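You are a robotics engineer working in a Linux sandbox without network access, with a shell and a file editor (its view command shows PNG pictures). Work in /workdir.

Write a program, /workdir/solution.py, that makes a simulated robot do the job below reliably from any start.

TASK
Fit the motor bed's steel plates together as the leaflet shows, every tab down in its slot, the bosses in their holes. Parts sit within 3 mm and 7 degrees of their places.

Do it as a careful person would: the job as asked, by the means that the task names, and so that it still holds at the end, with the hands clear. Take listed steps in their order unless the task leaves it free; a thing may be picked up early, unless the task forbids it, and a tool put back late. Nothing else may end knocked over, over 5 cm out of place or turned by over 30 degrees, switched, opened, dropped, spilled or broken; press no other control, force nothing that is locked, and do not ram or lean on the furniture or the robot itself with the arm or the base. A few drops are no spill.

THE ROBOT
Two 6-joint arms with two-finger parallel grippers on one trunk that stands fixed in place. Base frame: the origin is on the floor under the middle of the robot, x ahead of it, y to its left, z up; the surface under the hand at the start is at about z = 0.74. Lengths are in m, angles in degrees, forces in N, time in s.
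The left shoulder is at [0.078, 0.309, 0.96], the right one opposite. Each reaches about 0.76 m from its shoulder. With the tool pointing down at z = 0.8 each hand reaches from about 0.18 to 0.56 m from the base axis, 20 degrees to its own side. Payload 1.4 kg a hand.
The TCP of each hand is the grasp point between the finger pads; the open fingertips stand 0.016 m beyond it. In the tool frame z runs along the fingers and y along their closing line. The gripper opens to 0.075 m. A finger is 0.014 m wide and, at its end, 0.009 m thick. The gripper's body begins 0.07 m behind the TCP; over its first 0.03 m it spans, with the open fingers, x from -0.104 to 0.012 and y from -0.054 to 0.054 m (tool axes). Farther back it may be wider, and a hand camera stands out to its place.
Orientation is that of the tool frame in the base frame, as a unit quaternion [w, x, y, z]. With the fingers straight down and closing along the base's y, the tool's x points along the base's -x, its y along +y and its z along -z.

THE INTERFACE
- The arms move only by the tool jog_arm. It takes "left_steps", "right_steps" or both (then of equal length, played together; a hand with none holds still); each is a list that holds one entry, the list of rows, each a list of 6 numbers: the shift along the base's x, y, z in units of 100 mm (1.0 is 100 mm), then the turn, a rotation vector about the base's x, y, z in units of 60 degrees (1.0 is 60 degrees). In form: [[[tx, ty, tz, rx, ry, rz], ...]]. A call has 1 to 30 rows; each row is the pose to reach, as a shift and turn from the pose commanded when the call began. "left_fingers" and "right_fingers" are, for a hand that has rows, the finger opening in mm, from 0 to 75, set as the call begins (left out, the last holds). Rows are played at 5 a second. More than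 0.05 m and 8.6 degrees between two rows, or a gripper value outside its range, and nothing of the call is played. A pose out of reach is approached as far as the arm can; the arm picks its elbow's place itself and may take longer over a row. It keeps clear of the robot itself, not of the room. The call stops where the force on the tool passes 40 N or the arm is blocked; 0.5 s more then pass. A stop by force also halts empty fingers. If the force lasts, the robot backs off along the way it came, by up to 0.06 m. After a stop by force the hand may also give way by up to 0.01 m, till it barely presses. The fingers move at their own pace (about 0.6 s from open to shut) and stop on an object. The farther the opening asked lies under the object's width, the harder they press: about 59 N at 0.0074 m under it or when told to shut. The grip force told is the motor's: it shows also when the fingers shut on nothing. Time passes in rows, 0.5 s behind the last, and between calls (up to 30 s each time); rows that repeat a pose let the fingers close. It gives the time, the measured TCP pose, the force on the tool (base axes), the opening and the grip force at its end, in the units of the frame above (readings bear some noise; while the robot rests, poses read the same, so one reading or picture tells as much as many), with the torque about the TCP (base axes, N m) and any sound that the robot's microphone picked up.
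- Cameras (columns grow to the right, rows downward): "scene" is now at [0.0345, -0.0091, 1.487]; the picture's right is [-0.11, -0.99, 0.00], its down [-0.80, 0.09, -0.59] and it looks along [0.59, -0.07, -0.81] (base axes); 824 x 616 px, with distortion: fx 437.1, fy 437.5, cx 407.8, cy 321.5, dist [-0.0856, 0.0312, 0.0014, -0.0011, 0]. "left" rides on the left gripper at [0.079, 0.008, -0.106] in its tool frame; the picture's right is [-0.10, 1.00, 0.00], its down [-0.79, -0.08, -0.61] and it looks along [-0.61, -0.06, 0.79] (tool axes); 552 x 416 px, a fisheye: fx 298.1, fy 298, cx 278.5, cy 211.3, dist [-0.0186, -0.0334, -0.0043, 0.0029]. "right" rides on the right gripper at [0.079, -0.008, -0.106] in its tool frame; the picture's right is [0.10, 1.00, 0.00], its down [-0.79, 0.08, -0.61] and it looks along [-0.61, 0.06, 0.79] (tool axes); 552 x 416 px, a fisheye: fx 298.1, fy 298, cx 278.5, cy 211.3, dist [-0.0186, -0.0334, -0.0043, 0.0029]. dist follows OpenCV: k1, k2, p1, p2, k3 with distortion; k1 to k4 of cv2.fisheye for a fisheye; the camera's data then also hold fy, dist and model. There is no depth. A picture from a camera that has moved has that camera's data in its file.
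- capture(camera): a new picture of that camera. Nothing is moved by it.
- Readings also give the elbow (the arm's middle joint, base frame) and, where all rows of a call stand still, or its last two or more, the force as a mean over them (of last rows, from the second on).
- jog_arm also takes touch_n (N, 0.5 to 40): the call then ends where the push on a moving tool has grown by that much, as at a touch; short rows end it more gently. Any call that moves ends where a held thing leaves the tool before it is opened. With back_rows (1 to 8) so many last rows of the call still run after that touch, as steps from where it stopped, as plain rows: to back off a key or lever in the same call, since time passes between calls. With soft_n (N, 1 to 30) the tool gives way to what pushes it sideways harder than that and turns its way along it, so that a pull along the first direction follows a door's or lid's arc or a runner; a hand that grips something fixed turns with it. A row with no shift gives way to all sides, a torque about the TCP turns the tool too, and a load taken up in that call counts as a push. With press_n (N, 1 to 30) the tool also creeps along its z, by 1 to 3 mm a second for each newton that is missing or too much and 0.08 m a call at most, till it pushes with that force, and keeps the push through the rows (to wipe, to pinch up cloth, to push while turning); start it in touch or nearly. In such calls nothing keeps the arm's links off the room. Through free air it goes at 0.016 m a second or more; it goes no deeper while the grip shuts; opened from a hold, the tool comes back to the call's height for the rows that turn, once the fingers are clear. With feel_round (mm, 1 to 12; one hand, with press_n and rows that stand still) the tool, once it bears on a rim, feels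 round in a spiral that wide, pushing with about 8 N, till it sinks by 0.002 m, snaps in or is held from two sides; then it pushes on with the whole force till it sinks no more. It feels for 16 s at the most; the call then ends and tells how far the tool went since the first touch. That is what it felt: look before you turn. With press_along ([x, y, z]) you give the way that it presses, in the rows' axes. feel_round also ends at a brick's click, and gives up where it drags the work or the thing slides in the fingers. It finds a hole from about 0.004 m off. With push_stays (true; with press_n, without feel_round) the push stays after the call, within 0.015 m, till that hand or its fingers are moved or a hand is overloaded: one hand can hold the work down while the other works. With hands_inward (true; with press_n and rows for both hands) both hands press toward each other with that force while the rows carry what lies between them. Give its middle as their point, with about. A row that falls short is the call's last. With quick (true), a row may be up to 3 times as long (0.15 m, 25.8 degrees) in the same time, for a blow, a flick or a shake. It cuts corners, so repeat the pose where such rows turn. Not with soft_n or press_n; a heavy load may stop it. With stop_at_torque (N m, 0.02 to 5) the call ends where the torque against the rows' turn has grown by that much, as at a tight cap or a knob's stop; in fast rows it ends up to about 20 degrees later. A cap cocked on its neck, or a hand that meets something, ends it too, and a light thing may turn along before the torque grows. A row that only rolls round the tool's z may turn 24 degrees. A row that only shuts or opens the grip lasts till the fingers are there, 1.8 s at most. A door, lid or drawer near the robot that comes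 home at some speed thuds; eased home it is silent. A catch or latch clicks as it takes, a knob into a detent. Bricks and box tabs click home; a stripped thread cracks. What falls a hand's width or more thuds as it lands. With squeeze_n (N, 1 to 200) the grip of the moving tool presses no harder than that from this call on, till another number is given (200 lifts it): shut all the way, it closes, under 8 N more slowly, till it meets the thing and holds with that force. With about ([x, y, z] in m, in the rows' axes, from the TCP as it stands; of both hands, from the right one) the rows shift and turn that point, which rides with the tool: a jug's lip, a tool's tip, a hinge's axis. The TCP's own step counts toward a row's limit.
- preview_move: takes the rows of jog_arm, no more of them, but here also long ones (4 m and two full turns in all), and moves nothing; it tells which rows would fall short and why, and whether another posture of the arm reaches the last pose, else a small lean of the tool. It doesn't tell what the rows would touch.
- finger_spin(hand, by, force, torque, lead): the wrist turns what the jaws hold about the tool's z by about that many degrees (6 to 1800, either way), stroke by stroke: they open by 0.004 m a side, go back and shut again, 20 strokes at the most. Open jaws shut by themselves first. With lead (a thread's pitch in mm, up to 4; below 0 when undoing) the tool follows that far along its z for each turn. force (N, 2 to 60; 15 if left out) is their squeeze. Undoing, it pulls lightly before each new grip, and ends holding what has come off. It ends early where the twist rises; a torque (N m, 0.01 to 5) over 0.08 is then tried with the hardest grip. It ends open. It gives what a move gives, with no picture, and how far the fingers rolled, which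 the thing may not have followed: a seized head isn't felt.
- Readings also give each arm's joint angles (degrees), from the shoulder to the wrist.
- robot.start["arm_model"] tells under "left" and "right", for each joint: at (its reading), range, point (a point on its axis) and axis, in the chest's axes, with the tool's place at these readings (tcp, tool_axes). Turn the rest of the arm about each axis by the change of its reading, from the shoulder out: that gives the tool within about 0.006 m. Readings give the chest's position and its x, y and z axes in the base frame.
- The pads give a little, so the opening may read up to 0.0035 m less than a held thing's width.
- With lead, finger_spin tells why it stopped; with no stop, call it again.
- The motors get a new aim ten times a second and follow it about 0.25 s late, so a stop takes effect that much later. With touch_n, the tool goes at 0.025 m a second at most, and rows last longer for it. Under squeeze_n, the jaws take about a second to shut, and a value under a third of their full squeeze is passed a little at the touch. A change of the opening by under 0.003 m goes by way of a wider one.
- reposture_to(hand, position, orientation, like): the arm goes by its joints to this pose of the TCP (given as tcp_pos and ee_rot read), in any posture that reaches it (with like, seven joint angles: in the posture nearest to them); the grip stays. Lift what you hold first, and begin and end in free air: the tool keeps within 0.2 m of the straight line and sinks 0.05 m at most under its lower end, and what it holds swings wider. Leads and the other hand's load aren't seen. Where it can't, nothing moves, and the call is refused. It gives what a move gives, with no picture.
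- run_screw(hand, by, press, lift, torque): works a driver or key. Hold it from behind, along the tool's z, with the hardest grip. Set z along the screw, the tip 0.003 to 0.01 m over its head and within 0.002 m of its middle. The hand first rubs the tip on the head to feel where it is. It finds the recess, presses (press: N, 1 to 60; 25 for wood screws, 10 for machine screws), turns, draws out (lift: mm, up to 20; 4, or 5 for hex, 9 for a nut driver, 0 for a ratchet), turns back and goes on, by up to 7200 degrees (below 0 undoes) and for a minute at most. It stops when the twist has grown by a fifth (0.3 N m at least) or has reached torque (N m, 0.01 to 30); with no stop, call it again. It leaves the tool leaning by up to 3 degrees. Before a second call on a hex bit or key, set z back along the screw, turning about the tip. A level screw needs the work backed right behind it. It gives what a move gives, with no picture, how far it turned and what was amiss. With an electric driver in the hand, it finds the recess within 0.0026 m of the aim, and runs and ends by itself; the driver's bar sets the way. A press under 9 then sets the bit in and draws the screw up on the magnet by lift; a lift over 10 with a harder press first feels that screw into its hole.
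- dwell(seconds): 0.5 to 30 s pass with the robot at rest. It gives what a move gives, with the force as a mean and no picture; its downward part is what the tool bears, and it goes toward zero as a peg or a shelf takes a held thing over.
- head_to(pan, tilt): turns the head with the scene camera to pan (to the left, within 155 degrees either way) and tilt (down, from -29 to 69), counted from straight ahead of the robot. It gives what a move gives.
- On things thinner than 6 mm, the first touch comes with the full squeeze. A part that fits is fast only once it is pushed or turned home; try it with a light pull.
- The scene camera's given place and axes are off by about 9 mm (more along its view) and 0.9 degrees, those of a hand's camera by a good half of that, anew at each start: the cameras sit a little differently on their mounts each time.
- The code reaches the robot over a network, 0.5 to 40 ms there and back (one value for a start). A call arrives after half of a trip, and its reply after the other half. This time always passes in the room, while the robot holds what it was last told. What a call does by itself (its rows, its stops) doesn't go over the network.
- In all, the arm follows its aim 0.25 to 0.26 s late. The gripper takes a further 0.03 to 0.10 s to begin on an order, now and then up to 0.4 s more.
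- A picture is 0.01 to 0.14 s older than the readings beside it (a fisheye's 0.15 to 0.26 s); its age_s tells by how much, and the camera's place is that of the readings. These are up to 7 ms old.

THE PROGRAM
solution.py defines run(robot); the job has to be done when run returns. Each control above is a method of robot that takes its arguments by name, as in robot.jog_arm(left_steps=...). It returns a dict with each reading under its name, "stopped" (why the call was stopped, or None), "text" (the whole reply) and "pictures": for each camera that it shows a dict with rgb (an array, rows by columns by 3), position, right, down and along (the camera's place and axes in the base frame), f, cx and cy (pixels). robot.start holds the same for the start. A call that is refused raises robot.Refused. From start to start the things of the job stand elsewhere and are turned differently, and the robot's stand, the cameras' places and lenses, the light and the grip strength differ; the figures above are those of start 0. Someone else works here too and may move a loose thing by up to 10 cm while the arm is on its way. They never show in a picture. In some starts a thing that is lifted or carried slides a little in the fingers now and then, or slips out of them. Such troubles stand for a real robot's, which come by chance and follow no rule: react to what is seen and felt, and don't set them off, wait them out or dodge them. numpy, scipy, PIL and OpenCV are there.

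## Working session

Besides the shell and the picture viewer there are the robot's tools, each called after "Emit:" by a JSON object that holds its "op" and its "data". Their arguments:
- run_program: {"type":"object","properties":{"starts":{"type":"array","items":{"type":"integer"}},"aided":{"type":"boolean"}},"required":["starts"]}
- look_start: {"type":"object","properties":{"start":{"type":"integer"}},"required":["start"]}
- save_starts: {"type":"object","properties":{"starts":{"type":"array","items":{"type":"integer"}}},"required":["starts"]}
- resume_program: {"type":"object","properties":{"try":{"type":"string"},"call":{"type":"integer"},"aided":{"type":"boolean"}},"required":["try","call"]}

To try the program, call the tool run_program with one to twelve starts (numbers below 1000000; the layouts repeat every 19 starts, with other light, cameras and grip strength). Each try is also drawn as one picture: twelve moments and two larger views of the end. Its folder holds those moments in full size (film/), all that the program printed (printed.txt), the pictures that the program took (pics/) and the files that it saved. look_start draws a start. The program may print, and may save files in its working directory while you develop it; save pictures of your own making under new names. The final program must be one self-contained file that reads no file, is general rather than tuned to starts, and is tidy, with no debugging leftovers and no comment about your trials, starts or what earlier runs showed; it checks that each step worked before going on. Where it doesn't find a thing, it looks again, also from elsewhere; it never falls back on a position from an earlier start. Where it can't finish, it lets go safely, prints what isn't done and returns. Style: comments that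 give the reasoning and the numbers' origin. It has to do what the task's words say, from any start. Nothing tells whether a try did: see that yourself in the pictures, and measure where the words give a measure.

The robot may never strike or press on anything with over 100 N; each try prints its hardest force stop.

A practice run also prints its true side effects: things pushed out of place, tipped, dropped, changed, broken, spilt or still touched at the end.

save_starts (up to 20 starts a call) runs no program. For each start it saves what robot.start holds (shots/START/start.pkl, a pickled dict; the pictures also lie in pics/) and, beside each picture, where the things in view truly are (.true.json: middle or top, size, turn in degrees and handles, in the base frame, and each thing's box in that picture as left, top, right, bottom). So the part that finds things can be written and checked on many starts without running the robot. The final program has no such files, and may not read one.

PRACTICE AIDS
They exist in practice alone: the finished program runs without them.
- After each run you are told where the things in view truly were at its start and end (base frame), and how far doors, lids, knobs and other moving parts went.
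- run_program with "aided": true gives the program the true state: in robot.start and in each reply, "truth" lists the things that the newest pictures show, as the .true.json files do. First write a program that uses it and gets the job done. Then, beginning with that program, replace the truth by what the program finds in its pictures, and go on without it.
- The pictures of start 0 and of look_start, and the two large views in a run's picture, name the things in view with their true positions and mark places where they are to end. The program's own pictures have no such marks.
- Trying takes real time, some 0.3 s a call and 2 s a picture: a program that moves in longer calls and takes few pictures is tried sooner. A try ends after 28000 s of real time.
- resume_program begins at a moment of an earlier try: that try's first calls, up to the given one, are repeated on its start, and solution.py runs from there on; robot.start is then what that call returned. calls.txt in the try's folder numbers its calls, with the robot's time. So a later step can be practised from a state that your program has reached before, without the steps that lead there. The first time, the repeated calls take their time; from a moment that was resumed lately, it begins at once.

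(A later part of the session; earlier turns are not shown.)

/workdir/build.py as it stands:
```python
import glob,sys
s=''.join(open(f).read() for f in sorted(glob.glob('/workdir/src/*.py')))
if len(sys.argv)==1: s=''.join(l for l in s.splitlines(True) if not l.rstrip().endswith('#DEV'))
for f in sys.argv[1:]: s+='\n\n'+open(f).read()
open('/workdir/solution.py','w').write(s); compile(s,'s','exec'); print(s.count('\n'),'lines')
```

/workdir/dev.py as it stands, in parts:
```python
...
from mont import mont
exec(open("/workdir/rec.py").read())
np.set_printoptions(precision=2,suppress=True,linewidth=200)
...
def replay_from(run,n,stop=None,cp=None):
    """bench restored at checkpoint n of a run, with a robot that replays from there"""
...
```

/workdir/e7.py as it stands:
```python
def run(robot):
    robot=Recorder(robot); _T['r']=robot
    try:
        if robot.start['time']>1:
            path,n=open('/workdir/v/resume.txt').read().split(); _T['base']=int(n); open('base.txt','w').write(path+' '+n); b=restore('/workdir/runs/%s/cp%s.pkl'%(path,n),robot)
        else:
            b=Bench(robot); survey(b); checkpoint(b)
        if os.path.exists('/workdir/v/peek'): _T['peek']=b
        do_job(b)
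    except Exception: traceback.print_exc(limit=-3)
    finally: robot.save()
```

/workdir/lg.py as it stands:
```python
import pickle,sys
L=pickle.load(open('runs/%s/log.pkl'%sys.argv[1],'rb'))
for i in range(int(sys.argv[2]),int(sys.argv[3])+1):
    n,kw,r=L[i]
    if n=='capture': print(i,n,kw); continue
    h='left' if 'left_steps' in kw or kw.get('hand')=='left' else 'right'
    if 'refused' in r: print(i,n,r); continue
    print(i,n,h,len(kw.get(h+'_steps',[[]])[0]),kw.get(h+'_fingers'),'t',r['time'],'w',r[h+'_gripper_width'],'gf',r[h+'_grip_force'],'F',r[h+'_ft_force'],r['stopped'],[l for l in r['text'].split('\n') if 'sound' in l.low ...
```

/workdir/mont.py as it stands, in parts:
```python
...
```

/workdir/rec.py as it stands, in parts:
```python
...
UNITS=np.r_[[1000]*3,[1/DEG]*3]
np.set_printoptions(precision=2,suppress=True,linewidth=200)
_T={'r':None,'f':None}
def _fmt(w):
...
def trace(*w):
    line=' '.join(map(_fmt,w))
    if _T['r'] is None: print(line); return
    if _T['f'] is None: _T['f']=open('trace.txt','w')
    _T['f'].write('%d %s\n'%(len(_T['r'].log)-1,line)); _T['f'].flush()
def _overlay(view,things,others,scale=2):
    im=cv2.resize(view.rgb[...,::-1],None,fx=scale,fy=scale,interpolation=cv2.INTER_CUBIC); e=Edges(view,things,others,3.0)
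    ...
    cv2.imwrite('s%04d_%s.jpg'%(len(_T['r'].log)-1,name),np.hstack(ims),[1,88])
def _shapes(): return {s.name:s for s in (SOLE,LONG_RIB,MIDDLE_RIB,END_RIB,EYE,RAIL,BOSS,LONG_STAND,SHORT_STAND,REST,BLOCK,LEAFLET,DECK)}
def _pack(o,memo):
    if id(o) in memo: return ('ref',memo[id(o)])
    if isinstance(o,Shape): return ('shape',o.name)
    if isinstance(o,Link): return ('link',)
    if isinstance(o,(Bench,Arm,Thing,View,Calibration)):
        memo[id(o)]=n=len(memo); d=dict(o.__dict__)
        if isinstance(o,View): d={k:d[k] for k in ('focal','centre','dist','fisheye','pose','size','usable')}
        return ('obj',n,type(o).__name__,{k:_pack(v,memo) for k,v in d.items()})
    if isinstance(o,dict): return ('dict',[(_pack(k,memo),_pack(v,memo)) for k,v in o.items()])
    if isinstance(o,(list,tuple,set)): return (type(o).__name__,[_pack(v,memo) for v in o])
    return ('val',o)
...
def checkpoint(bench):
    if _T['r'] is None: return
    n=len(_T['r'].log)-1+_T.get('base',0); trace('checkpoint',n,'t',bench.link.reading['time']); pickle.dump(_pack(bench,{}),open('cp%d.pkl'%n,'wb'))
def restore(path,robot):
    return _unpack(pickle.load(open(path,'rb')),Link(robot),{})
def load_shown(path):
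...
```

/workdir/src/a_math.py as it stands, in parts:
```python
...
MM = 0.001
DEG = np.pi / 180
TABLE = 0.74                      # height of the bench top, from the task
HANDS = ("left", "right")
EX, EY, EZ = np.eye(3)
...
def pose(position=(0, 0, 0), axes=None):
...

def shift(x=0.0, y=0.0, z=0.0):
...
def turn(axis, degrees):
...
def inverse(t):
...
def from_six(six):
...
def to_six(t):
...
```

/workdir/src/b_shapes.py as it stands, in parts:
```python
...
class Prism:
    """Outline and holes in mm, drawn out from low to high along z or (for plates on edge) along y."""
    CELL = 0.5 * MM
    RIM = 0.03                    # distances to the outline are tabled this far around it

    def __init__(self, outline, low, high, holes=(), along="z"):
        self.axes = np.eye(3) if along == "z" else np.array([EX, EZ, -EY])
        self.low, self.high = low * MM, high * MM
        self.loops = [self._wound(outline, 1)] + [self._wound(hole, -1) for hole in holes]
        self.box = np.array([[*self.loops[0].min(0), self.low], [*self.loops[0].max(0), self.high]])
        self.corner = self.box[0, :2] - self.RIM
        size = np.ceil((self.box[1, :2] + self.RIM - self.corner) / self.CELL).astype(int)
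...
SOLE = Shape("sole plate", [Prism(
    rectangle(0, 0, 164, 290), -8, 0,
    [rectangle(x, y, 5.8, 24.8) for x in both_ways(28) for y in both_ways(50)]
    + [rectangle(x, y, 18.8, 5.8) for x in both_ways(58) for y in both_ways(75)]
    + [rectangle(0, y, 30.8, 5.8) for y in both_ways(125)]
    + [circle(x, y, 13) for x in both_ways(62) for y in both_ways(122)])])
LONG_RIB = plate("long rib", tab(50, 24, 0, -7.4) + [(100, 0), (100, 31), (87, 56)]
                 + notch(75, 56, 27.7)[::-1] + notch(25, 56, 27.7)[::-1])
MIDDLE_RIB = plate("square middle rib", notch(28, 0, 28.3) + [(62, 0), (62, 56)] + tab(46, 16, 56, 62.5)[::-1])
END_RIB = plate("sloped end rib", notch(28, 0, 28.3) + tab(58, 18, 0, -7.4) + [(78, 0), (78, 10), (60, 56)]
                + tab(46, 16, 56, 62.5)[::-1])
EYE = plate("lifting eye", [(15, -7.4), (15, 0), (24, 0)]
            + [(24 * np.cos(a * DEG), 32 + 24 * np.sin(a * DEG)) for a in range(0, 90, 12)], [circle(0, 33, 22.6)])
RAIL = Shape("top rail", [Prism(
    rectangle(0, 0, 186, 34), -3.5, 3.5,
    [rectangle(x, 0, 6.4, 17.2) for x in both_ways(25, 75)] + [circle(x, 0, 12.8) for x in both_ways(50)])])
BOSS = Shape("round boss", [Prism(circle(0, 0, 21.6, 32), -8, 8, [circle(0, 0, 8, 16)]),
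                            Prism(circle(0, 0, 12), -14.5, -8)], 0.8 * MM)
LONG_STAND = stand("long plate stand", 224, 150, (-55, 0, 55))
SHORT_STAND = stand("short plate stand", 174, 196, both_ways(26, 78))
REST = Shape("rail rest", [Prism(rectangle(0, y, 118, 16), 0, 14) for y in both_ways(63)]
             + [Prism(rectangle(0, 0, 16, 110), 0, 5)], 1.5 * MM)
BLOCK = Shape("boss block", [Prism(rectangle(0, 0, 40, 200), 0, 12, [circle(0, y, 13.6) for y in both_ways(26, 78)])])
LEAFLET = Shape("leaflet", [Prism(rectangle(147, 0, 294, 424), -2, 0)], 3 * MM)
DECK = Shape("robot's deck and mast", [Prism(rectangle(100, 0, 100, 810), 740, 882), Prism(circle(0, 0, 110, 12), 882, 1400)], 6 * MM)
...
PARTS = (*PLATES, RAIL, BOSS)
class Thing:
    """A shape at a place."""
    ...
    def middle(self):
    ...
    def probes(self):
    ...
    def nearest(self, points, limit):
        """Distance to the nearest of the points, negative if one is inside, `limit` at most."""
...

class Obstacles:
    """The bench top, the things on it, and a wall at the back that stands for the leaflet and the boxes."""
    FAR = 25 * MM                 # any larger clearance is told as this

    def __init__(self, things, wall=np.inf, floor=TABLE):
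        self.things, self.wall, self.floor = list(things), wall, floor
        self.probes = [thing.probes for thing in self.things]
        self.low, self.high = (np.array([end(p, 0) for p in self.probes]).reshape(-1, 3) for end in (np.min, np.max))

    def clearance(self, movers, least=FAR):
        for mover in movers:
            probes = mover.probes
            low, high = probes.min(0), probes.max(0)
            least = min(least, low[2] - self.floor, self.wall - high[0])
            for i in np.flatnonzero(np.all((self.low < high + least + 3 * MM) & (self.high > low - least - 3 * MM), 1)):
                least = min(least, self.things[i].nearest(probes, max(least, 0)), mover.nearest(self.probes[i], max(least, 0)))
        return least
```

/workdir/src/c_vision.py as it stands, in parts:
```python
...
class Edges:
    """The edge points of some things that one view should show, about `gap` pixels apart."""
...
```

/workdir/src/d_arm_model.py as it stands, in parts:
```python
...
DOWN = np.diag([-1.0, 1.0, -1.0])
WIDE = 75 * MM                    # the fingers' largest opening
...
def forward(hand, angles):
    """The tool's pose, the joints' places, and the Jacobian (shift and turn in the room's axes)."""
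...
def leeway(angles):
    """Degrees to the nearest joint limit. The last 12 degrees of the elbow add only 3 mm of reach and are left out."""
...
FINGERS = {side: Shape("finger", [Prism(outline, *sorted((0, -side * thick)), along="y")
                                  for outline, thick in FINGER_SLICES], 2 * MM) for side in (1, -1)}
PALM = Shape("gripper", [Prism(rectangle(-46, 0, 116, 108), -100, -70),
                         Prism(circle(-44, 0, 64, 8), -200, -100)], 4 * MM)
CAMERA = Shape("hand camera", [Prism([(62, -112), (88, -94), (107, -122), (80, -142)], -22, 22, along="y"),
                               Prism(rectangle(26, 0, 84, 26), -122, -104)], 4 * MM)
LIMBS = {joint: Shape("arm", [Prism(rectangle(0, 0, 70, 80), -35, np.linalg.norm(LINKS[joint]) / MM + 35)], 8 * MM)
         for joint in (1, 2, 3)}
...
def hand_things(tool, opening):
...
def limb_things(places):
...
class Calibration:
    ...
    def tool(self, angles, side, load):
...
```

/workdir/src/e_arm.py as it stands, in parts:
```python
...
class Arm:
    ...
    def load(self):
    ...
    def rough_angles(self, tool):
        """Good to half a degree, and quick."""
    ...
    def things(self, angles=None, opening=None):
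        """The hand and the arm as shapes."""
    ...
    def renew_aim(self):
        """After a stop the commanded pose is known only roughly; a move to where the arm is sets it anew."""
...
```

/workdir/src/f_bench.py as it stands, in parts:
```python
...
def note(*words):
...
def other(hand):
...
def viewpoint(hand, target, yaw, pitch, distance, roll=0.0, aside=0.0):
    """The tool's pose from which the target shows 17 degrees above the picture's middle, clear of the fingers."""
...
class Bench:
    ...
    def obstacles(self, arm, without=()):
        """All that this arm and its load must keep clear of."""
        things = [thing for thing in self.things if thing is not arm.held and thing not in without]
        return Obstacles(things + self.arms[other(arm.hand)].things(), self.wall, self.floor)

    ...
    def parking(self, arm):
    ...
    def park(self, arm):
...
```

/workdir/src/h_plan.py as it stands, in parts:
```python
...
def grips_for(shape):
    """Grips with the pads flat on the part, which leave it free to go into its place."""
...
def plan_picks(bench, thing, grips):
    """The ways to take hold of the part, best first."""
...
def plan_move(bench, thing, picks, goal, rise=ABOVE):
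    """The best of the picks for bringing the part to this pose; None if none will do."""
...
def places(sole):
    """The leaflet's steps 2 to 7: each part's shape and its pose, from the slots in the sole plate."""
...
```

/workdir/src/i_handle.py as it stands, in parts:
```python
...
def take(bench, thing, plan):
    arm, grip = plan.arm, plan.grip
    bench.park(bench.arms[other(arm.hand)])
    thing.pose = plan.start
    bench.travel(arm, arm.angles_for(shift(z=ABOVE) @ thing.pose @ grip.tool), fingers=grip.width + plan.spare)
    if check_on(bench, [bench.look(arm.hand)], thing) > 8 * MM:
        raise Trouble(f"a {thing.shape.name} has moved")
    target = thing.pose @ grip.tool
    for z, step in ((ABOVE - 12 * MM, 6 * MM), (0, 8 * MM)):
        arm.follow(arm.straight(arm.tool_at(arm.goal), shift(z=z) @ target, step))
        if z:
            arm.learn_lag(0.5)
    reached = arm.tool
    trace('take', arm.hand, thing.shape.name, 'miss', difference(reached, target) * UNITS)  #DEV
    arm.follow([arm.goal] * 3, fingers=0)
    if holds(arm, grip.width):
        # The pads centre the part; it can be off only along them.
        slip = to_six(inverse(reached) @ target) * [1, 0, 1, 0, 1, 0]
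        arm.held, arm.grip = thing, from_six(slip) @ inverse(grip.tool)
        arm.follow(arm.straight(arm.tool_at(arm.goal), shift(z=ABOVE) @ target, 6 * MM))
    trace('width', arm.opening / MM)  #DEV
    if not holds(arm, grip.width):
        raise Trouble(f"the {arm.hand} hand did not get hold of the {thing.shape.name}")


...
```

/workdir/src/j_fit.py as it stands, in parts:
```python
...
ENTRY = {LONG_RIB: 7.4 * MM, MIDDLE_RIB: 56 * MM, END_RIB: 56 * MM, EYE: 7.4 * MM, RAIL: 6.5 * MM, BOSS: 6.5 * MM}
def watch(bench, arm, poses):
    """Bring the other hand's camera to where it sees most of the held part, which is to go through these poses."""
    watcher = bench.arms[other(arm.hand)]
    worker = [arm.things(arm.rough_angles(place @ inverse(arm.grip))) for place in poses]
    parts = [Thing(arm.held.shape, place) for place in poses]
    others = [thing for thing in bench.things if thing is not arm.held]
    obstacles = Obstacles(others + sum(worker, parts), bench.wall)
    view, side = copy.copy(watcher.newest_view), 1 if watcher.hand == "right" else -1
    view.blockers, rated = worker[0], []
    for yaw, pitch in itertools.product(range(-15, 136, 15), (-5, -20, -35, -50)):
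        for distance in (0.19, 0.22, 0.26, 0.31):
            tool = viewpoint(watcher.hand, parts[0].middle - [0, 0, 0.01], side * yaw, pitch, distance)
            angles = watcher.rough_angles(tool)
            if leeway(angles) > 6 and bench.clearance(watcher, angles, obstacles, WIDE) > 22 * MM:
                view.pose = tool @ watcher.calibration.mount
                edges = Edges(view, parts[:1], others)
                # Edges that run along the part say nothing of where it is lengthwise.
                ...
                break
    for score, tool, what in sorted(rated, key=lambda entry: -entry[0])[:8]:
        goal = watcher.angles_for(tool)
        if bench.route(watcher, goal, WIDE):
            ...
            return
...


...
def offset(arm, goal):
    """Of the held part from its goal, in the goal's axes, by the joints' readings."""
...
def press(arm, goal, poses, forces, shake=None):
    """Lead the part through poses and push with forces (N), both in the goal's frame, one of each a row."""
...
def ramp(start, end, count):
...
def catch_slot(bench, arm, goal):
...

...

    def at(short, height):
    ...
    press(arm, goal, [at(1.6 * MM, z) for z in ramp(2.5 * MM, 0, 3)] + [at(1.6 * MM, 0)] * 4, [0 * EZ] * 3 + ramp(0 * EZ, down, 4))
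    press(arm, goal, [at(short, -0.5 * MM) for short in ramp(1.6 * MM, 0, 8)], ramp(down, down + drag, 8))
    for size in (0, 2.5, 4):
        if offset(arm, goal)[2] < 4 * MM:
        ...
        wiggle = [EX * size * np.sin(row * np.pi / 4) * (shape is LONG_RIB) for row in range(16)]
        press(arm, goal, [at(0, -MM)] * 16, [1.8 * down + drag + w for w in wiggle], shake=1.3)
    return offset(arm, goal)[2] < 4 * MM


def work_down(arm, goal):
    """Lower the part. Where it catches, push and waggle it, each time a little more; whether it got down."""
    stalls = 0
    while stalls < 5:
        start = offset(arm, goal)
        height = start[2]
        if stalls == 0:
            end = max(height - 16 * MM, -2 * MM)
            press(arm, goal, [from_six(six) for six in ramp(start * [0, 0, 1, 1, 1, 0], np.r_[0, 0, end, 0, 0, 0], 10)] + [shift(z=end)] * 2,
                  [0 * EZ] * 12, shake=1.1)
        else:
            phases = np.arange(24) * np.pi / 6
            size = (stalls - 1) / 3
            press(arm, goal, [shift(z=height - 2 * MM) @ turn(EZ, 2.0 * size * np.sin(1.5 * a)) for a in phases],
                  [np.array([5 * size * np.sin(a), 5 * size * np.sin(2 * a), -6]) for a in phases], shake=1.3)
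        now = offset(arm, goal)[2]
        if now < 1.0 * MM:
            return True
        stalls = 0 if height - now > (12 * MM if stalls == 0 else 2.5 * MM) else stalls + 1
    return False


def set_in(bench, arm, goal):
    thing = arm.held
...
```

```bash
cd /workdir && python3 - <<'E'
s=open('/workdir/rec.py').read()
s=s.replace("def _shapes(): return {s.name:s for s in (SOLE,LONG_RIB,MIDDLE_RIB,END_RIB,EYE,RAIL,BOSS,LONG_STAND,SHORT_STAND,REST,BLOCK,LEAFLET,DECK)}",
"""def _shapes():
    d={s.name:s for s in (SOLE,LONG_RIB,MIDDLE_RIB,END_RIB,EYE,RAIL,BOSS,LONG_STAND,SHORT_STAND,REST,BLOCK,LEAFLET,DECK,PALM,CAMERA)}
    d.update({'finger':FINGERS[1],'finger-':FINGERS[-1],'arm':LIMBS[3],'arm1':LIMBS[1],'arm2':LIMBS[2]}); return d""")
s=s.replace("if isinstance(o,Shape): return ('shape',o.name)","if isinstance(o,Shape): return ('shape',[k for k,v in _shapes().items() if v is o][0])")
open('/workdir/rec.py','w').write(s)
E
python3 t25.py 015_start8 '*'
```

```text
8/s0013_held.pkl [-0.16 0.10 -0.56 -0.00 0.26 -0.34] 0.64 388 | [-0.68 0.20 0.41 0.00 -0.93 -0.25] 0.70 158 | [0.28 -0.41 -0.72 -0.00 0.55 -0.40] 0.67 231 |
8/s0018_held.pkl [0.44 0.03 0.69 -0.00 0.03 -0.08] 0.66 381 | [0.02 0.11 2.58 -0.00 -0.65 0.03] 0.78 161 | [0.92 -0.45 0.71 -0.00 0.18 -0.18] 0.65 225 |
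8/s0021_peek.pkl [0.20 -0.02 0.02 -0.00 -0.05 0.02] 0.70 367 | [0.00 0.19 2.82 0.00 -0.13 0.03] 0.80 159 | [0.85 -0.49 0.11 -0.00 0.07 -0.03] 0.70 208 |
8/s0024_peek.pkl [0.27 -0.15 0.04 0.00 -0.02 -0.01] 0.68 361 | [-0.06 0.05 2.94 0.00 -0.38 0.02] 0.80 159 | [0.91 -0.53 -0.15 -0.00 0.33 0.03] 0.67 206 |
8/s0027_peek.pkl [0.36 -0.37 -0.05 -0.00 0.09 0.03] 0.68 369 | [-0.02 -0.16 2.46 -0.00 -0.51 0.06] 0.73 159 | [0.34 -0.66 -0.26 -0.00 0.34 -0.12] 0.72 212 |
8/s0030_peek.pkl [-0.09 -0.28 -0.36 0.00 -0.28 0.09] 0.64 360 | [-0.24 0.03 3.07 -0.00 -0.34 0.05] 0.70 160 | [-0.01 -0.67 -0.63 -0.00 0.04 -0.08] 0.70 205 |
s0035_fitted.pkl [-0.37 -0.30 -0.11 -0.53 0.17 0.21] 0.69 469 | [-0.45 -0.30 -0.28 0.04 0.21 0.38] 0.72 221 | [0.11 1.56 -0.73 1.36 -0.22 0.11] 0.77 239 |
```

```bash
cd /workdir && python3 - <<'E'
p='src/j_fit.py'; s=open(p).read()
old=s[s.index("def work_down"):s.index("def set_in")]
new='''def work_down(arm, goal):
    """Lower the part. Where it catches, push and waggle it, each time a little more; whether it got down."""
    stalls = 0
    while stalls < 5:
        start = offset(arm, goal)
        height = start[2]
        if stalls == 0:
            end = max(height - 16 * MM, 0)
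            poses = [from_six(six) for six in ramp(start * [0, 0, 1, 1, 1, 0], np.r_[0, 0, end, 0, 0, 0], 8)]
            press(arm, goal, poses + poses[-1:] * 2, [-4 * EZ * (height < 20 * MM)] * 10)
        else:
            phases = np.arange(24) * np.pi / 6
            size = (stalls - 1) / 3
            press(arm, goal, [shift(z=height - 2 * MM) @ turn(EZ, 2.0 * size * np.sin(1.5 * a)) for a in phases],
                  [np.array([5 * size * np.sin(a), 5 * size * np.sin(2 * a), -6]) for a in phases], shake=1.6)
        now = offset(arm, goal)[2]
        if now < 0.7 * MM:
            return True
        stalls = 0 if height - now > (11 * MM if stalls == 0 else 2.5 * MM) else stalls + 1
    return False


'''
s=s.replace(old,new)
s=s.replace('''    press(arm, goal, [at(short, -0.5 * MM) for short in ramp(1.6 * MM, 0, 8)], ramp(down, down + drag, 8))
''','''    if offset(arm, goal)[2] > 4 * MM:
        press(arm, goal, [at(short, -0.5 * MM) for short in ramp(1.6 * MM, 0, 8)], ramp(down, down + drag, 8))
''')
s=s.replace("[1.8 * down + drag + w for w in wiggle], shake=1.3)","[1.8 * down + drag + w for w in wiggle], shake=1.6)")
open(p,'w').write(s)
E
cat > src/k_run.py <<'E'


def on_sole(bench, thing):
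    return Obstacles([Thing(SOLE, shift(z=8 * MM) @ bench.sole.pose)], floor=0).clearance([thing]) < 3 * MM


def recover(bench, trouble):
    for arm in bench.arms.values():
        if not arm.aim_known:
            arm.renew_aim()
        if arm.held and arm.opening < 2 * MM:
            trace('LOST from hand', arm.held.shape.name, arm.tool[:3, 3])  #DEV
            thing, arm.held = arm.held, None
            if not bench.lifting:
                raise RuntimeError('dropped on the way')
        if arm.held:
            raise RuntimeError('still holding')


def fit_part(bench, place):
    plans = [(plan_move(bench, thing, plan_picks(bench, thing, grips_for(thing.shape)), place.pose, ENTRY[thing.shape] + 35 * MM), thing)
             for thing in bench.loose if thing.shape is place.shape]
    if not any(plan for plan, _ in plans):
        note('NO PLAN', place.shape.name)
        return
    plan, thing = min((entry for entry in plans if entry[0]), key=lambda entry: entry[0].cost)
    trace('PLAN', thing.shape.name, plan.arm.hand, plan.cost, to_six(inverse(pose(axes=DOWN)) @ plan.grip.tool) * UNITS)  #DEV
    bench.lifting = True
    take(bench, thing, plan)
    bench.lifting = False
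    set_in(bench, plan.arm, plan.goal)


def persist(bench, step, *arguments):
    for attempt in range(3):
        try:
            return step(bench, *arguments)
        except Trouble as trouble:
            note(trouble)
            trace('TROUBLE', trouble)  #DEV
            recover(bench, trouble)
    raise RuntimeError('gave up')


def do_job(bench):
    for thing in sorted(bench.loose, key=lambda thing: -thing.middle[2]):
        if thing.shape in (RAIL, BOSS) and on_sole(bench, thing):
            bench.lifting = True
            persist(bench, set_aside, thing)
    for place in places(bench.sole):
        if not any(thing.shape is place.shape and np.linalg.norm(thing.middle - place.middle) < 8 * MM for thing in bench.fitted):
            checkpoint(bench)  #DEV
            persist(bench, fit_part, place)
    for arm in bench.arms.values():
        bench.park(arm)
E
python3 - <<'E'
s=open('/workdir/rec.py').read()
s=s.replace("    n=len(_T['r'].log)-1+_T.get('base',0); trace(","    n=len(_T['r'].log)-1\n    while _T['r'].log[n][0]=='capture': n-=1\n    n+=_T.get('base',0); trace(")
open('/workdir/rec.py','w').write(s)
E
rm v/peek; python3 build.py rec.py e7.py
```

```text
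1933 lines
```

Emit:
{"op": "run_program", "data": {"starts": [8,12]}}

```text
start 8: the program ran to its end; ended at 209 s after 77 calls; force stops 0; side effects: none; picture: runs/016_start8/film.png
truly, at the start (base frame, m): square middle rib middle [0.392, 0.372, 0.779], turned 0.0 degrees; long rib middle [0.395, -0.276, 0.78], turned 14.0 degrees; sloped end rib middle [0.391, 0.424, 0.783], turned 0.0 degrees; lifting eye middle [0.333, -0.235, 0.78], turned 14.0 degrees; top rail middle [0.422, -0.069, 0.751], turned -42.0 degrees; square middle rib middle [0.392, 0.32, 0.779], turned 0.0 degrees; long rib middle [0.408, -0.329, 0.78], turned 14.0 degrees; sloped end rib middle [0.392, 0.268, 0.783], turned 0.0 degrees; lifting eye middle [0.43, -0.211, 0.78], turned 14.0 degrees; top rail middle [0.523, 0.128, 0.757], turned 96.0 degrees; round boss middle [0.309, -0.087, 0.759], turned 80.0 degrees; round boss middle [0.259, -0.133, 0.751], turned -69.0 degrees; round boss middle [0.612, 0.259, 0.751], turned -9.0 degrees; round boss middle [0.601, -0.267, 0.751], turned -74.0 degrees; sole plate middle [0.375, 0.015, 0.744], turned -90.0 degrees; long plate stand middle [0.395, -0.276, 0.753], turned -76.0 degrees
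truly, at the end (base frame, m): square middle rib middle [0.392, 0.372, 0.779], turned 0.0 degrees; long rib middle [0.389, -0.281, 0.78], turned 14.0 degrees; sloped end rib middle [0.391, 0.424, 0.783], turned 0.0 degrees; lifting eye middle [0.333, -0.235, 0.78], turned 14.0 degrees; top rail middle [0.44, -0.439, 0.743], turned -20.0 degrees; square middle rib middle [0.392, 0.32, 0.779], turned 0.0 degrees; long rib middle [0.408, -0.329, 0.78], turned 14.0 degrees; sloped end rib middle [0.392, 0.268, 0.783], turned 0.0 degrees; lifting eye middle [0.43, -0.211, 0.78], turned 14.0 degrees; top rail middle [0.523, 0.128, 0.757], turned 96.0 degrees; round boss middle [0.447, 0.201, 0.751], turned 126.0 degrees; round boss middle [0.259, -0.133, 0.751], turned -69.0 degrees; round boss middle [0.612, 0.259, 0.751], turned -9.0 degrees; round boss middle [0.601, -0.267, 0.751], turned -74.0 degrees; long plate stand middle [0.395, -0.276, 0.753], turned -76.0 degrees; boss block middle [0.565, -0.135, 0.746], turned -90.0 degrees
the right arm stopped: stopped in row 10 (right hand): the held thing left the tool; the commanded pose is now the measured one
Traceback (most recent call last):
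  File "solution.py", line 1106, in travel
    arm.follow(path + [goal] * 2, fingers=fingers)
    ~~~~~~~~~~^^^^^^^^^^^^^^^^^^^^^^^^^^^^^^^^^^^^
  File "solution.py", line 989, in follow
    self._play(aims, **({} if fingers is None else {self.hand + "_fingers": float(fingers / MM)}))
    ~~~~~~~~~~^^^^^^^^^^^^^^^^^^^^^^^^^^^^^^^^^^^^^^^^^^^^^^^^^^^^^^^^^^^^^^^^^^^^^^^^^^^^^^^^^^^^
  File "solution.py", line 956, in _play
    raise Trouble(f"the {self.hand} arm stopped: {reply['stopped'] or 'out of reach'}")
<run_path>.Trouble: the right arm stopped: stopped in row 10 (right hand): the held thing left the tool; the commanded pose is now the measured one

During handling of the above exception, another exception occurred:

Traceback (most recent call last):
  File "solution.py", line 1831, in do_job
    persist(bench, fit_part, place)
    ~~~~~~~^^^^^^^^^^^^^^^^^^^^^^^^
  File "solution.py", line 1819, in persist
    recover(bench, trouble)
    ~~~~~~~^^^^^^^^^^^^^^^^
  File "solution.py", line 1793, in recover
    raise RuntimeError('dropped on the way')
RuntimeError: dropped on the way

start 12: the program ran to its end; ended at 216 s after 81 calls; force stops 0; side effects: bed long is still touched; picture: runs/016_start12/film.png
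truly, at the start (base frame, m): square middle rib middle [0.393, 0.317, 0.779], turned -29.0 degrees; long rib middle [0.332, -0.317, 0.78], turned -9.0 degrees; sloped end rib middle [0.418, 0.362, 0.783], turned -29.0 degrees; lifting eye middle [0.291, -0.255, 0.78], turned -9.0 degrees; top rail middle [0.327, -0.032, 0.751], turned -173.0 degrees; square middle rib middle [0.367, 0.272, 0.779], turned -29.0 degrees; long rib middle [0.323, -0.372, 0.78], turned -9.0 degrees; sloped end rib middle [0.342, 0.226, 0.783], turned -29.0 degrees; lifting eye middle [0.39, -0.271, 0.78], turned -9.0 degrees; top rail middle [0.536, 0.039, 0.757], turned -68.0 degrees; round boss middle [0.539, -0.38, 0.751], turned 153.0 degrees; round boss middle [0.555, -0.322, 0.751], turned 129.0 degrees; round boss middle [0.243, -0.208, 0.75], turned 2.0 degrees; round boss middle [0.331, -0.091, 0.759], turned -61.0 degrees; sole plate middle [0.325, -0.035, 0.744], turned -90.0 degrees; long plate stand middle [0.332, -0.317, 0.753], turned -99.0 degrees
truly, at the end (base frame, m): square middle rib middle [0.393, 0.317, 0.779], turned -29.0 degrees; long rib middle [0.332, -0.317, 0.78], turned -9.0 degrees; sloped end rib middle [0.418, 0.362, 0.783], turned -29.0 degrees; lifting eye middle [0.291, -0.255, 0.78], turned -9.0 degrees; top rail middle [0.43, -0.485, 0.743], turned 156.0 degrees; square middle rib middle [0.367, 0.272, 0.779], turned -29.0 degrees; long rib middle [0.353, -0.034, 0.79], turned 90.0 degrees; sloped end rib middle [0.342, 0.226, 0.783], turned -29.0 degrees; lifting eye middle [0.39, -0.271, 0.78], turned -9.0 degrees; top rail middle [0.536, 0.039, 0.757], turned -68.0 degrees; round boss middle [0.555, -0.322, 0.751], turned 129.0 degrees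; round boss middle [0.243, -0.208, 0.75], turned 2.0 degrees; round boss middle [0.453, -0.205, 0.751], turned -90.0 degrees; sole plate middle [0.325, -0.035, 0.744], turned -90.0 degrees; rail rest middle [0.522, 0.063, 0.747], turned -79.0 degrees; short plate stand middle [0.38, 0.294, 0.753], turned -119.0 degrees
the right arm stopped: out of reach
Traceback (most recent call last):
  File "solution.py", line 1021, in steady
    self.follow([goal] * 18, shake=np.r_[np.linspace(size, 0.8, 16), 0, 0])
    ~~~~~~~~~~~^^^^^^^^^^^^^^^^^^^^^^^^^^^^^^^^^^^^^^^^^^^^^^^^^^^^^^^^^^^^
  File "solution.py", line 989, in follow
    self._play(aims, **({} if fingers is None else {self.hand + "_fingers": float(fingers / MM)}))
    ~~~~~~~~~~^^^^^^^^^^^^^^^^^^^^^^^^^^^^^^^^^^^^^^^^^^^^^^^^^^^^^^^^^^^^^^^^^^^^^^^^^^^^^^^^^^^^
  File "solution.py", line 956, in _play
    raise Trouble(f"the {self.hand} arm stopped: {reply['stopped'] or 'out of reach'}")
<run_path>.Trouble: the right arm stopped: out of reach

During handling of the above exception, another exception occurred:

Traceback (most recent call last):
  File "solution.py", line 1831, in do_job
    persist(bench, fit_part, place)
    ~~~~~~~^^^^^^^^^^^^^^^^^^^^^^^^
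  File "solution.py", line 1819, in persist
    recover(bench, trouble)
    ~~~~~~~^^^^^^^^^^^^^^^^
  File "solution.py", line 1795, in recover
    raise RuntimeError('still holding')
RuntimeError: still holding
```

```bash
cd /workdir; tail -n 7 runs/016_start8/trace.txt; python3 lg.py 016_start8 72 77; tail -n 6 runs/016_start12/trace.txt; python3 - <<'E'
import pickle
L=pickle.load(open('runs/016_start12/log.pkl','rb'))
for i in (79,80): print([l for l in L[i][2]['text'].split('\n') if 'left_' not in l and 'chest' not in l])
L=pickle.load(open('runs/016_start8/log.pkl','rb'))
print(L[76][2]['text'][:600])
E
```

```text
69 checkpoint 68 t 194.30
69 PLAN long rib right -0.04 [1.74 0.00 -44.97 0.00 -10.00 0.00]
71 check long rib [-0.14 0.96 0.22 1.74 -0.26 -0.23] 0.79 231
73 take right long rib miss [-1.35 0.47 -1.31 0.01 0.58 0.22]
75 width 5.00
76 TROUBLE the right arm stopped: stopped in row 10 (right hand): the held thing left the tool; the commanded pose is now the measured one
77 LOST from hand long rib [0.416 -0.228 0.894]
72 jog_arm right 2 None t 199.6 w 0.0214 gf 0.0 F [-0.3, 0.0, -0.1] None []
73 jog_arm right 6 None t 201.3 w 0.0214 gf 0.0 F [0.9, 0.6, 1.7] None []
74 jog_arm right 3 0.0 t 202.7 w 0.005 gf 49.8 F [0.8, 1.2, 2.6] None []
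75 jog_arm right 10 None t 205.3 w 0.005 gf 50.2 F [-0.4, -0.7, -5.4] None []
76 jog_arm right 22 None t 207.8 w 0.0001 gf 34.4 F [2.6, 0.8, -0.2] stopped in row 10 (right hand): the held thing left the tool; the commanded pose is now the measured one []
77 reposture_to right 0 None t 208.5 w 0.0001 gf 34.1 F [0.3, 0.3, -0.4] None []
69 PLAN long rib right -0.07 [0.00 0.00 -44.00 0.00 0.00 0.00]
71 check long rib [0.29 -0.17 0.03 0.02 -0.25 -0.00] 0.75 259
73 take right long rib miss [-1.10 0.34 0.19 -0.10 0.07 0.44]
75 width 4.80
76 watch (105 -50 0.31) 173.33
80 TROUBLE the right arm stopped: out of reach
['time: 214.1', 'right_tcp_pos: [0.3565, -0.0408, 0.8119]', 'right_ee_rot: [0.021, 0.725, -0.688, -0.006]', 'right_ft_force: [0.5, -1.1, -2.4]', 'right_moment: [-0.07, 0.04, -0.01]', 'right_gripper_width: 0.0048', 'right_grip_force: 52.0', 'right_joint angles: [45.6, 43.4, 0.0, 83.9, 55.1, 89.4, -47.3]', 'right_elbow: [0.1978, -0.1554, 1.1524]', "right joints allow a turn about the tool's z of: [0.0, -70.0]", 'head pan, tilt: [-0.1, 58.0]']
['time: 215.3', 'right_tcp_pos: [0.3563, -0.0415, 0.8116]', 'right_ee_rot: [0.022, 0.721, -0.692, -0.005]', 'right_ft_force: [-1.6, -0.8, -4.3]', 'right_moment: [0.01, -0.02, -0.02]', 'right_gripper_width: 0.0048', 'right_grip_force: 52.1', 'right_joint angles: [45.5, 43.4, 0.0, 84.0, 55.1, 89.5, -46.8]', 'right_elbow: [0.1978, -0.1554, 1.1524]', 'right hand out of reach, approached as far as the arm can: row 3 (row 3: the arm would meet the other arm; short by 0.008 m and 2.0 degrees)', "right joints allow a turn about the tool's z of: [0.0, -70.0]", 'head pan, tilt: [-0.1, 58.0]']
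time: 207.8
left_tcp_pos: [0.2188, 0.5494, 0.9609]
left_ee_rot: [0.083, -0.26, 0.962, 0.022]
left_ft_force: [0.6, -0.2, -0.1]
left_moment: [0.0, -0.02, 0.02]
left_gripper_width: 0.031
left_grip_force: 0.1
left_joint angles: [-56.3, 5.6, 0.0, 102.1, 63.4, 85.6, -25.6]
left_elbow: [0.0829, 0.3364, 1.2213]
right_tcp_pos: [0.4196, -0.2266, 0.8944]
right_ee_rot: [0.08, -0.216, 0.972, 0.04]
right_ft_force: [2.6, 0.8, -0.2]
right_moment: [-0.02, -0.03, 0.01]
right_gripper_width: 0.0001
right_grip_force: 34.4
right_joint angles: [11.0, 23.9, 0.0, 94.2, 52.8, 85.2, -13.6]
right_elbow: [0.1849, -0.2762,
```

```bash
cd /workdir && cat > t26.py <<'E'
exec(open('dev.py').read())
b=replay_from('016_start12',68); b.link.reading=b.link.robot.log[80][2]
def nominal(arm,op=None):
    tool,pl,_=forward(arm.hand,arm.angles); return hand_things(tool,arm.opening)+limb_things(pl)
for name,f in (('true',lambda a:a.things()),('nominal',nominal)):
    A,B=f(b.arms['left']),f(b.arms['right']); out=[]
    for i,a in enumerate(A):
        for j,c in enumerate(B):
            d=np.linalg.norm(a.probes[:,None]-c.probes[None],axis=2).min()
            out.append((round(d*1000),i,j,a.shape.name,c.shape.name))
    print(name,sorted(out)[:4])
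for h in HANDS: print(h,b.arms[h].angles/DEG,b.arms[h].tool[:3,3]*1000, forward(h,b.arms[h].angles)[1][2:5]*1000)
E
python3 t26.py
```

```text
true [(37, 0, 2, 'finger', 'gripper'), (46, 1, 2, 'finger', 'gripper'), (49, 1, 1, 'finger', 'finger'), (50, 1, 0, 'finger', 'finger')]
nominal [(36, 0, 2, 'finger', 'gripper'), (46, 1, 2, 'finger', 'gripper'), (50, 1, 1, 'finger', 'finger'), (51, 1, 0, 'finger', 'finger')]
left [-12.43  28.25   9.53 -36.71 -52.5  -94.18] [389.1  142.31 874.63] [[ 201.54  268.79 1192.56]
 [ 426.54  219.19 1089.88]
 [ 425.19  219.49 1015.9 ]]
right [ 45.55  43.45  -6.08 -34.85   0.53  46.79] [343.49 -12.36 810.97] [[ 201.14 -156.1  1151.65]
 [ 362.99    8.91 1050.63]
 [ 360.71    6.59  976.71]]
```

View /workdir/runs/016_start12/film.png

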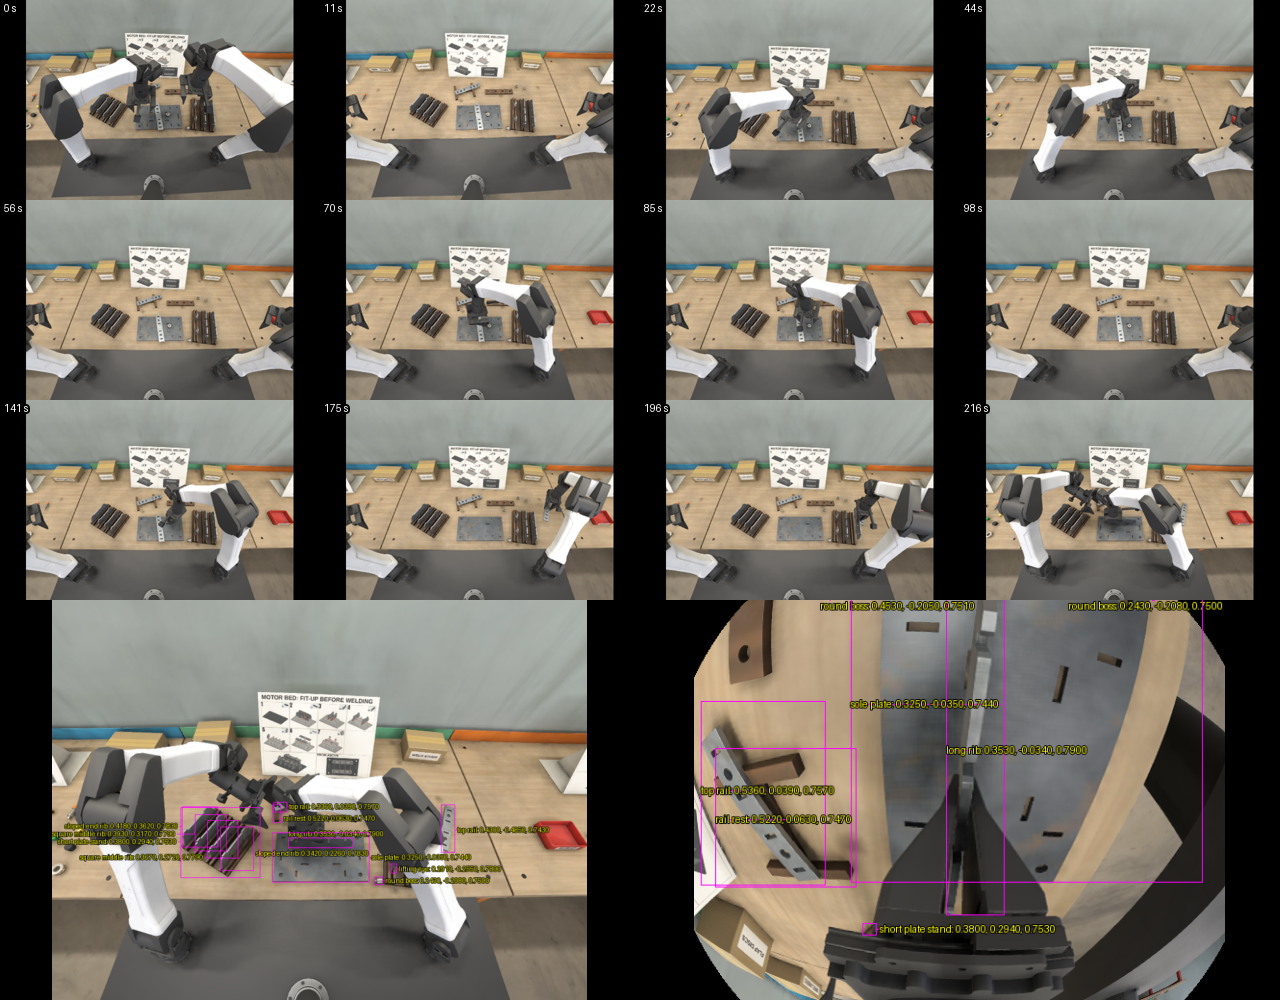

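```bash
cd /workdir && python3 - <<'E'
p='src/b_shapes.py'; s=open(p).read()
s=s.replace("RIM = 0.03 ","RIM = 0.06 ")
old=s[s.index("class Obstacles:"):]
new='''class Obstacles:
    """The bench top, the things on it, a wall at the back that stands for the leaflet and the boxes, and an arm."""
    FAR = 25 * MM                 # any larger clearance is told as this
    SHYNESS = 32 * MM             # the robot refuses to bring its arms nearer to each other than about this

    def __init__(self, things, wall=np.inf, floor=TABLE, arm=()):
        self.things, self.wall, self.floor = [*things, *arm], wall, floor
        self.pads = np.r_[np.zeros(len(things)), np.full(len(arm), self.SHYNESS)]
        self.probes = [thing.probes for thing in self.things]
        self.low, self.high = (np.array([end(p, 0) for p in self.probes]).reshape(-1, 3) + sign * (self.pads[:, None] + 3 * MM)
                               for end, sign in ((np.min, -1), (np.max, 1)))

    def clearance(self, movers, least=FAR):
        for mover in movers:
            probes = mover.probes
            low, high = probes.min(0), probes.max(0)
            least = min(least, low[2] - self.floor, self.wall - high[0])
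            for i in np.flatnonzero(np.all((self.low < high + least) & (self.high > low - least), 1)):
                pad = self.pads[i] * (mover.shape not in PARTS)
                limit = max(least, 0) + pad
                least = min(least, self.things[i].nearest(probes, limit) - pad, mover.nearest(self.probes[i], limit) - pad)
        return least
'''
s=s.replace(old,new); open(p,'w').write(s)
p='src/f_bench.py'; s=open(p).read()
s=s.replace("Obstacles(things + self.arms[other(arm.hand)].things(), self.wall, self.floor)","Obstacles(things, self.wall, self.floor, self.arms[other(arm.hand)].things())")
open(p,'w').write(s)
p='src/j_fit.py'; s=open(p).read()
old=s[s.index("    obstacles = Obstacles(others + sum(worker"):s.index("    for score, tool, what in sorted(rated")]
new='''    obstacles = Obstacles(others + parts, bench.wall, arm=sum(worker, []))
    view, side = copy.copy(watcher.newest_view), 1 if watcher.hand == "right" else -1
    view.blockers, rated = worker[0], []
    for yaw, pitch, aside in itertools.product(range(-30, 151, 20), (-10, -30, -50), (-30, 0, 30)):
        for distance in (0.2, 0.25, 0.3, 0.36):
            tool = viewpoint(watcher.hand, parts[0].middle - [0, 0, 0.01], side * yaw, pitch, distance, aside=aside)
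            angles = watcher.rough_angles(tool)
            if leeway(angles) > 6 and bench.clearance(watcher, angles, obstacles, WIDE) > 22 * MM:
                view.pose = tool @ watcher.calibration.mount
                edges = Edges(view, parts[:1], others)
                # Edges that run along the part say nothing of where it is lengthwise.
                rated.append((np.sqrt(len(edges) * np.sum(np.abs(edges.tangents @ poses[0][:3, 0]) < 0.8)), tool, (yaw, pitch, aside, distance)))
                break
'''
s=s.replace(old,new); open(p,'w').write(s)
p='src/k_run.py'; s=open(p).read()
s=s.replace('''            if not bench.lifting:
                raise RuntimeError('dropped on the way')
''','''            thing.pose = arm.taken_from
''')
s=s.replace("    bench.lifting = True\n    take","    take").replace("    bench.lifting = False\n","").replace("            bench.lifting = True\n","")
open(p,'w').write(s)
p='src/i_handle.py'; s=open(p).read()
s=s.replace("        arm.held, arm.grip = thing, from_six","        arm.taken_from = thing.pose\n        arm.held, arm.grip = thing, from_six")
open(p,'w').write(s)
s=open('rec.py').read()
s=s.replace("_T['f'].write('%d %s\\n'%(len(_T['r'].log)-1,line))","_T['f'].write('%d %s\\n'%(len(_T['r'].log)-1+_T.get('base',0),line))")
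s=s.replace("'t',bench.link.reading['time']);","'t',bench.link.reading['time'],'wall',int(time.time()-_T['t0']),'cpu',int(time.process_time()));").replace("_T={'r':None,'f':None}","_T={'r':None,'f':None,'t0':time.time()}")
open('rec.py','w').write(s)
E
sed -i 's/traceback.print_exc(limit=-3)/print(traceback.format_exc(limit=-2,chain=False)[-500:])/' e7.py
cat > t27.py <<'E'
exec(open('dev.py').read())
b=replay_from('016_start12',68); b.link.reading=b.link.robot.log[76][2]; arm=b.arms['right']; b.arms['left'].goal=b.arms['left'].angles
b.travel=lambda *a,**k:None
for place in places(b.sole):
    t=[t for t in b.loose if t.shape is place.shape][0]; t0=time.time()
    plan=plan_move(b,t,plan_picks(b,t,grips_for(t.shape)),place.pose,ENTRY[t.shape]+35*MM)
    if plan:
        for a in b.arms.values(): a.goal=b.parking(a)
        arm=plan.arm; arm.held=t; arm.grip=inverse(plan.grip.tool); g=plan.goal; t1=time.time(); b.obstacles=lambda a:Obstacles(b.things)
        watch(b,arm,[shift(z=ENTRY[t.shape]+.01)@g,g,shift(z=ENTRY[t.shape]+.05)@g]); arm.held=None; print(t.shape.name,arm.hand,'%.1f %.1f'%(t1-t0,time.time()-t1))
    b.loose.remove(t); b.fitted.append(place)
E
python3 t27.py
```

```text
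watch (90 -50 -30 0.36) 175.54
long rib right 0.3 4.4
watch (90 -50 -30 0.36) 173.90
long rib right 0.2 4.9
watch (70 -50 0 0.30) 132.08
square middle rib left 0.3 3.7
watch (70 -50 0 0.30) 132.08
square middle rib left 0.3 3.4
watch (70 -50 0 0.30) 160.72
sloped end rib left 0.2 3.7
watch (70 -50 0 0.30) 162.52
sloped end rib left 0.2 4.0
watch (50 -30 0 0.36) 52.54
lifting eye right 0.1 2.8
watch (70 -50 -30 0.30) 85.01
lifting eye right 0.0 6.0
watch (10 -50 -30 0.36) 103.62
top rail right 0.3 6.0
watch (70 -30 0 0.36) 152.57
top rail left 0.3 6.2
watch (70 -50 -30 0.30) 28.28
round boss right 1.5 2.6
watch (30 -50 0 0.30) 23.47
round boss right 0.9 4.0
watch (90 -30 -30 0.36) 24.92
round boss right 0.6 3.8
```

```bash
cd /workdir && echo "016_start12 68" > v/resume.txt; python3 build.py rec.py e7.py
```

```text
1935 lines
```

Emit:
{"op": "resume_program", "data": {"try": "runs/016_start12", "call": 68}}

```text
start 12: the program ran to its end; ended at 561 s after 136 calls; force stops 0; side effects: bed middle is still touched; picture: runs/017_start12/film.png
truly, at the start (base frame, m): square middle rib middle [0.393, 0.317, 0.779], turned -29.0 degrees; long rib middle [0.332, -0.317, 0.78], turned -9.0 degrees; sloped end rib middle [0.418, 0.362, 0.783], turned -29.0 degrees; lifting eye middle [0.291, -0.255, 0.78], turned -9.0 degrees; top rail middle [0.327, -0.032, 0.751], turned -173.0 degrees; square middle rib middle [0.367, 0.272, 0.779], turned -29.0 degrees; long rib middle [0.323, -0.372, 0.78], turned -9.0 degrees; sloped end rib middle [0.342, 0.226, 0.783], turned -29.0 degrees; lifting eye middle [0.39, -0.271, 0.78], turned -9.0 degrees; top rail middle [0.536, 0.039, 0.757], turned -68.0 degrees; round boss middle [0.539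, -0.38, 0.751], turned 153.0 degrees; round boss middle [0.555, -0.322, 0.751], turned 129.0 degrees; round boss middle [0.243, -0.208, 0.75], turned 2.0 degrees; round boss middle [0.331, -0.091, 0.759], turned -61.0 degrees; sole plate middle [0.325, -0.035, 0.744], turned -90.0 degrees; long plate stand middle [0.332, -0.317, 0.753], turned -99.0 degrees
truly, at the end (base frame, m): square middle rib middle [0.324, -0.063, 0.844], turned -1.0 degrees; long rib middle [0.297, -0.035, 0.772], turned 90.0 degrees; sloped end rib middle [0.418, 0.362, 0.783], turned -29.0 degrees; lifting eye middle [0.291, -0.255, 0.78], turned -9.0 degrees; top rail middle [0.432, -0.487, 0.743], turned 156.0 degrees; square middle rib middle [0.367, 0.272, 0.779], turned -29.0 degrees; long rib middle [0.353, -0.035, 0.772], turned 90.0 degrees; sloped end rib middle [0.342, 0.226, 0.783], turned -29.0 degrees; lifting eye middle [0.39, -0.271, 0.78], turned -9.0 degrees; top rail middle [0.536, 0.039, 0.757], turned -68.0 degrees; round boss middle [0.539, -0.38, 0.751], turned 153.0 degrees; round boss middle [0.555, -0.322, 0.751], turned 129.0 degrees; round boss middle [0.243, -0.208, 0.75], turned 2.0 degrees; round boss middle [0.454, -0.205, 0.751], turned -90.0 degrees; sole plate middle [0.325, -0.035, 0.744], turned -90.0 degrees; long plate stand middle [0.332, -0.317, 0.753], turned -99.0 degrees
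the square middle rib does not go in
Traceback (most recent call last):
  File "solution.py", line 1822, in persist
    recover(bench, trouble)
    ~~~~~~~^^^^^^^^^^^^^^^^
  File "solution.py", line 1800, in recover
    raise RuntimeError('still holding')
RuntimeError: still holding
```

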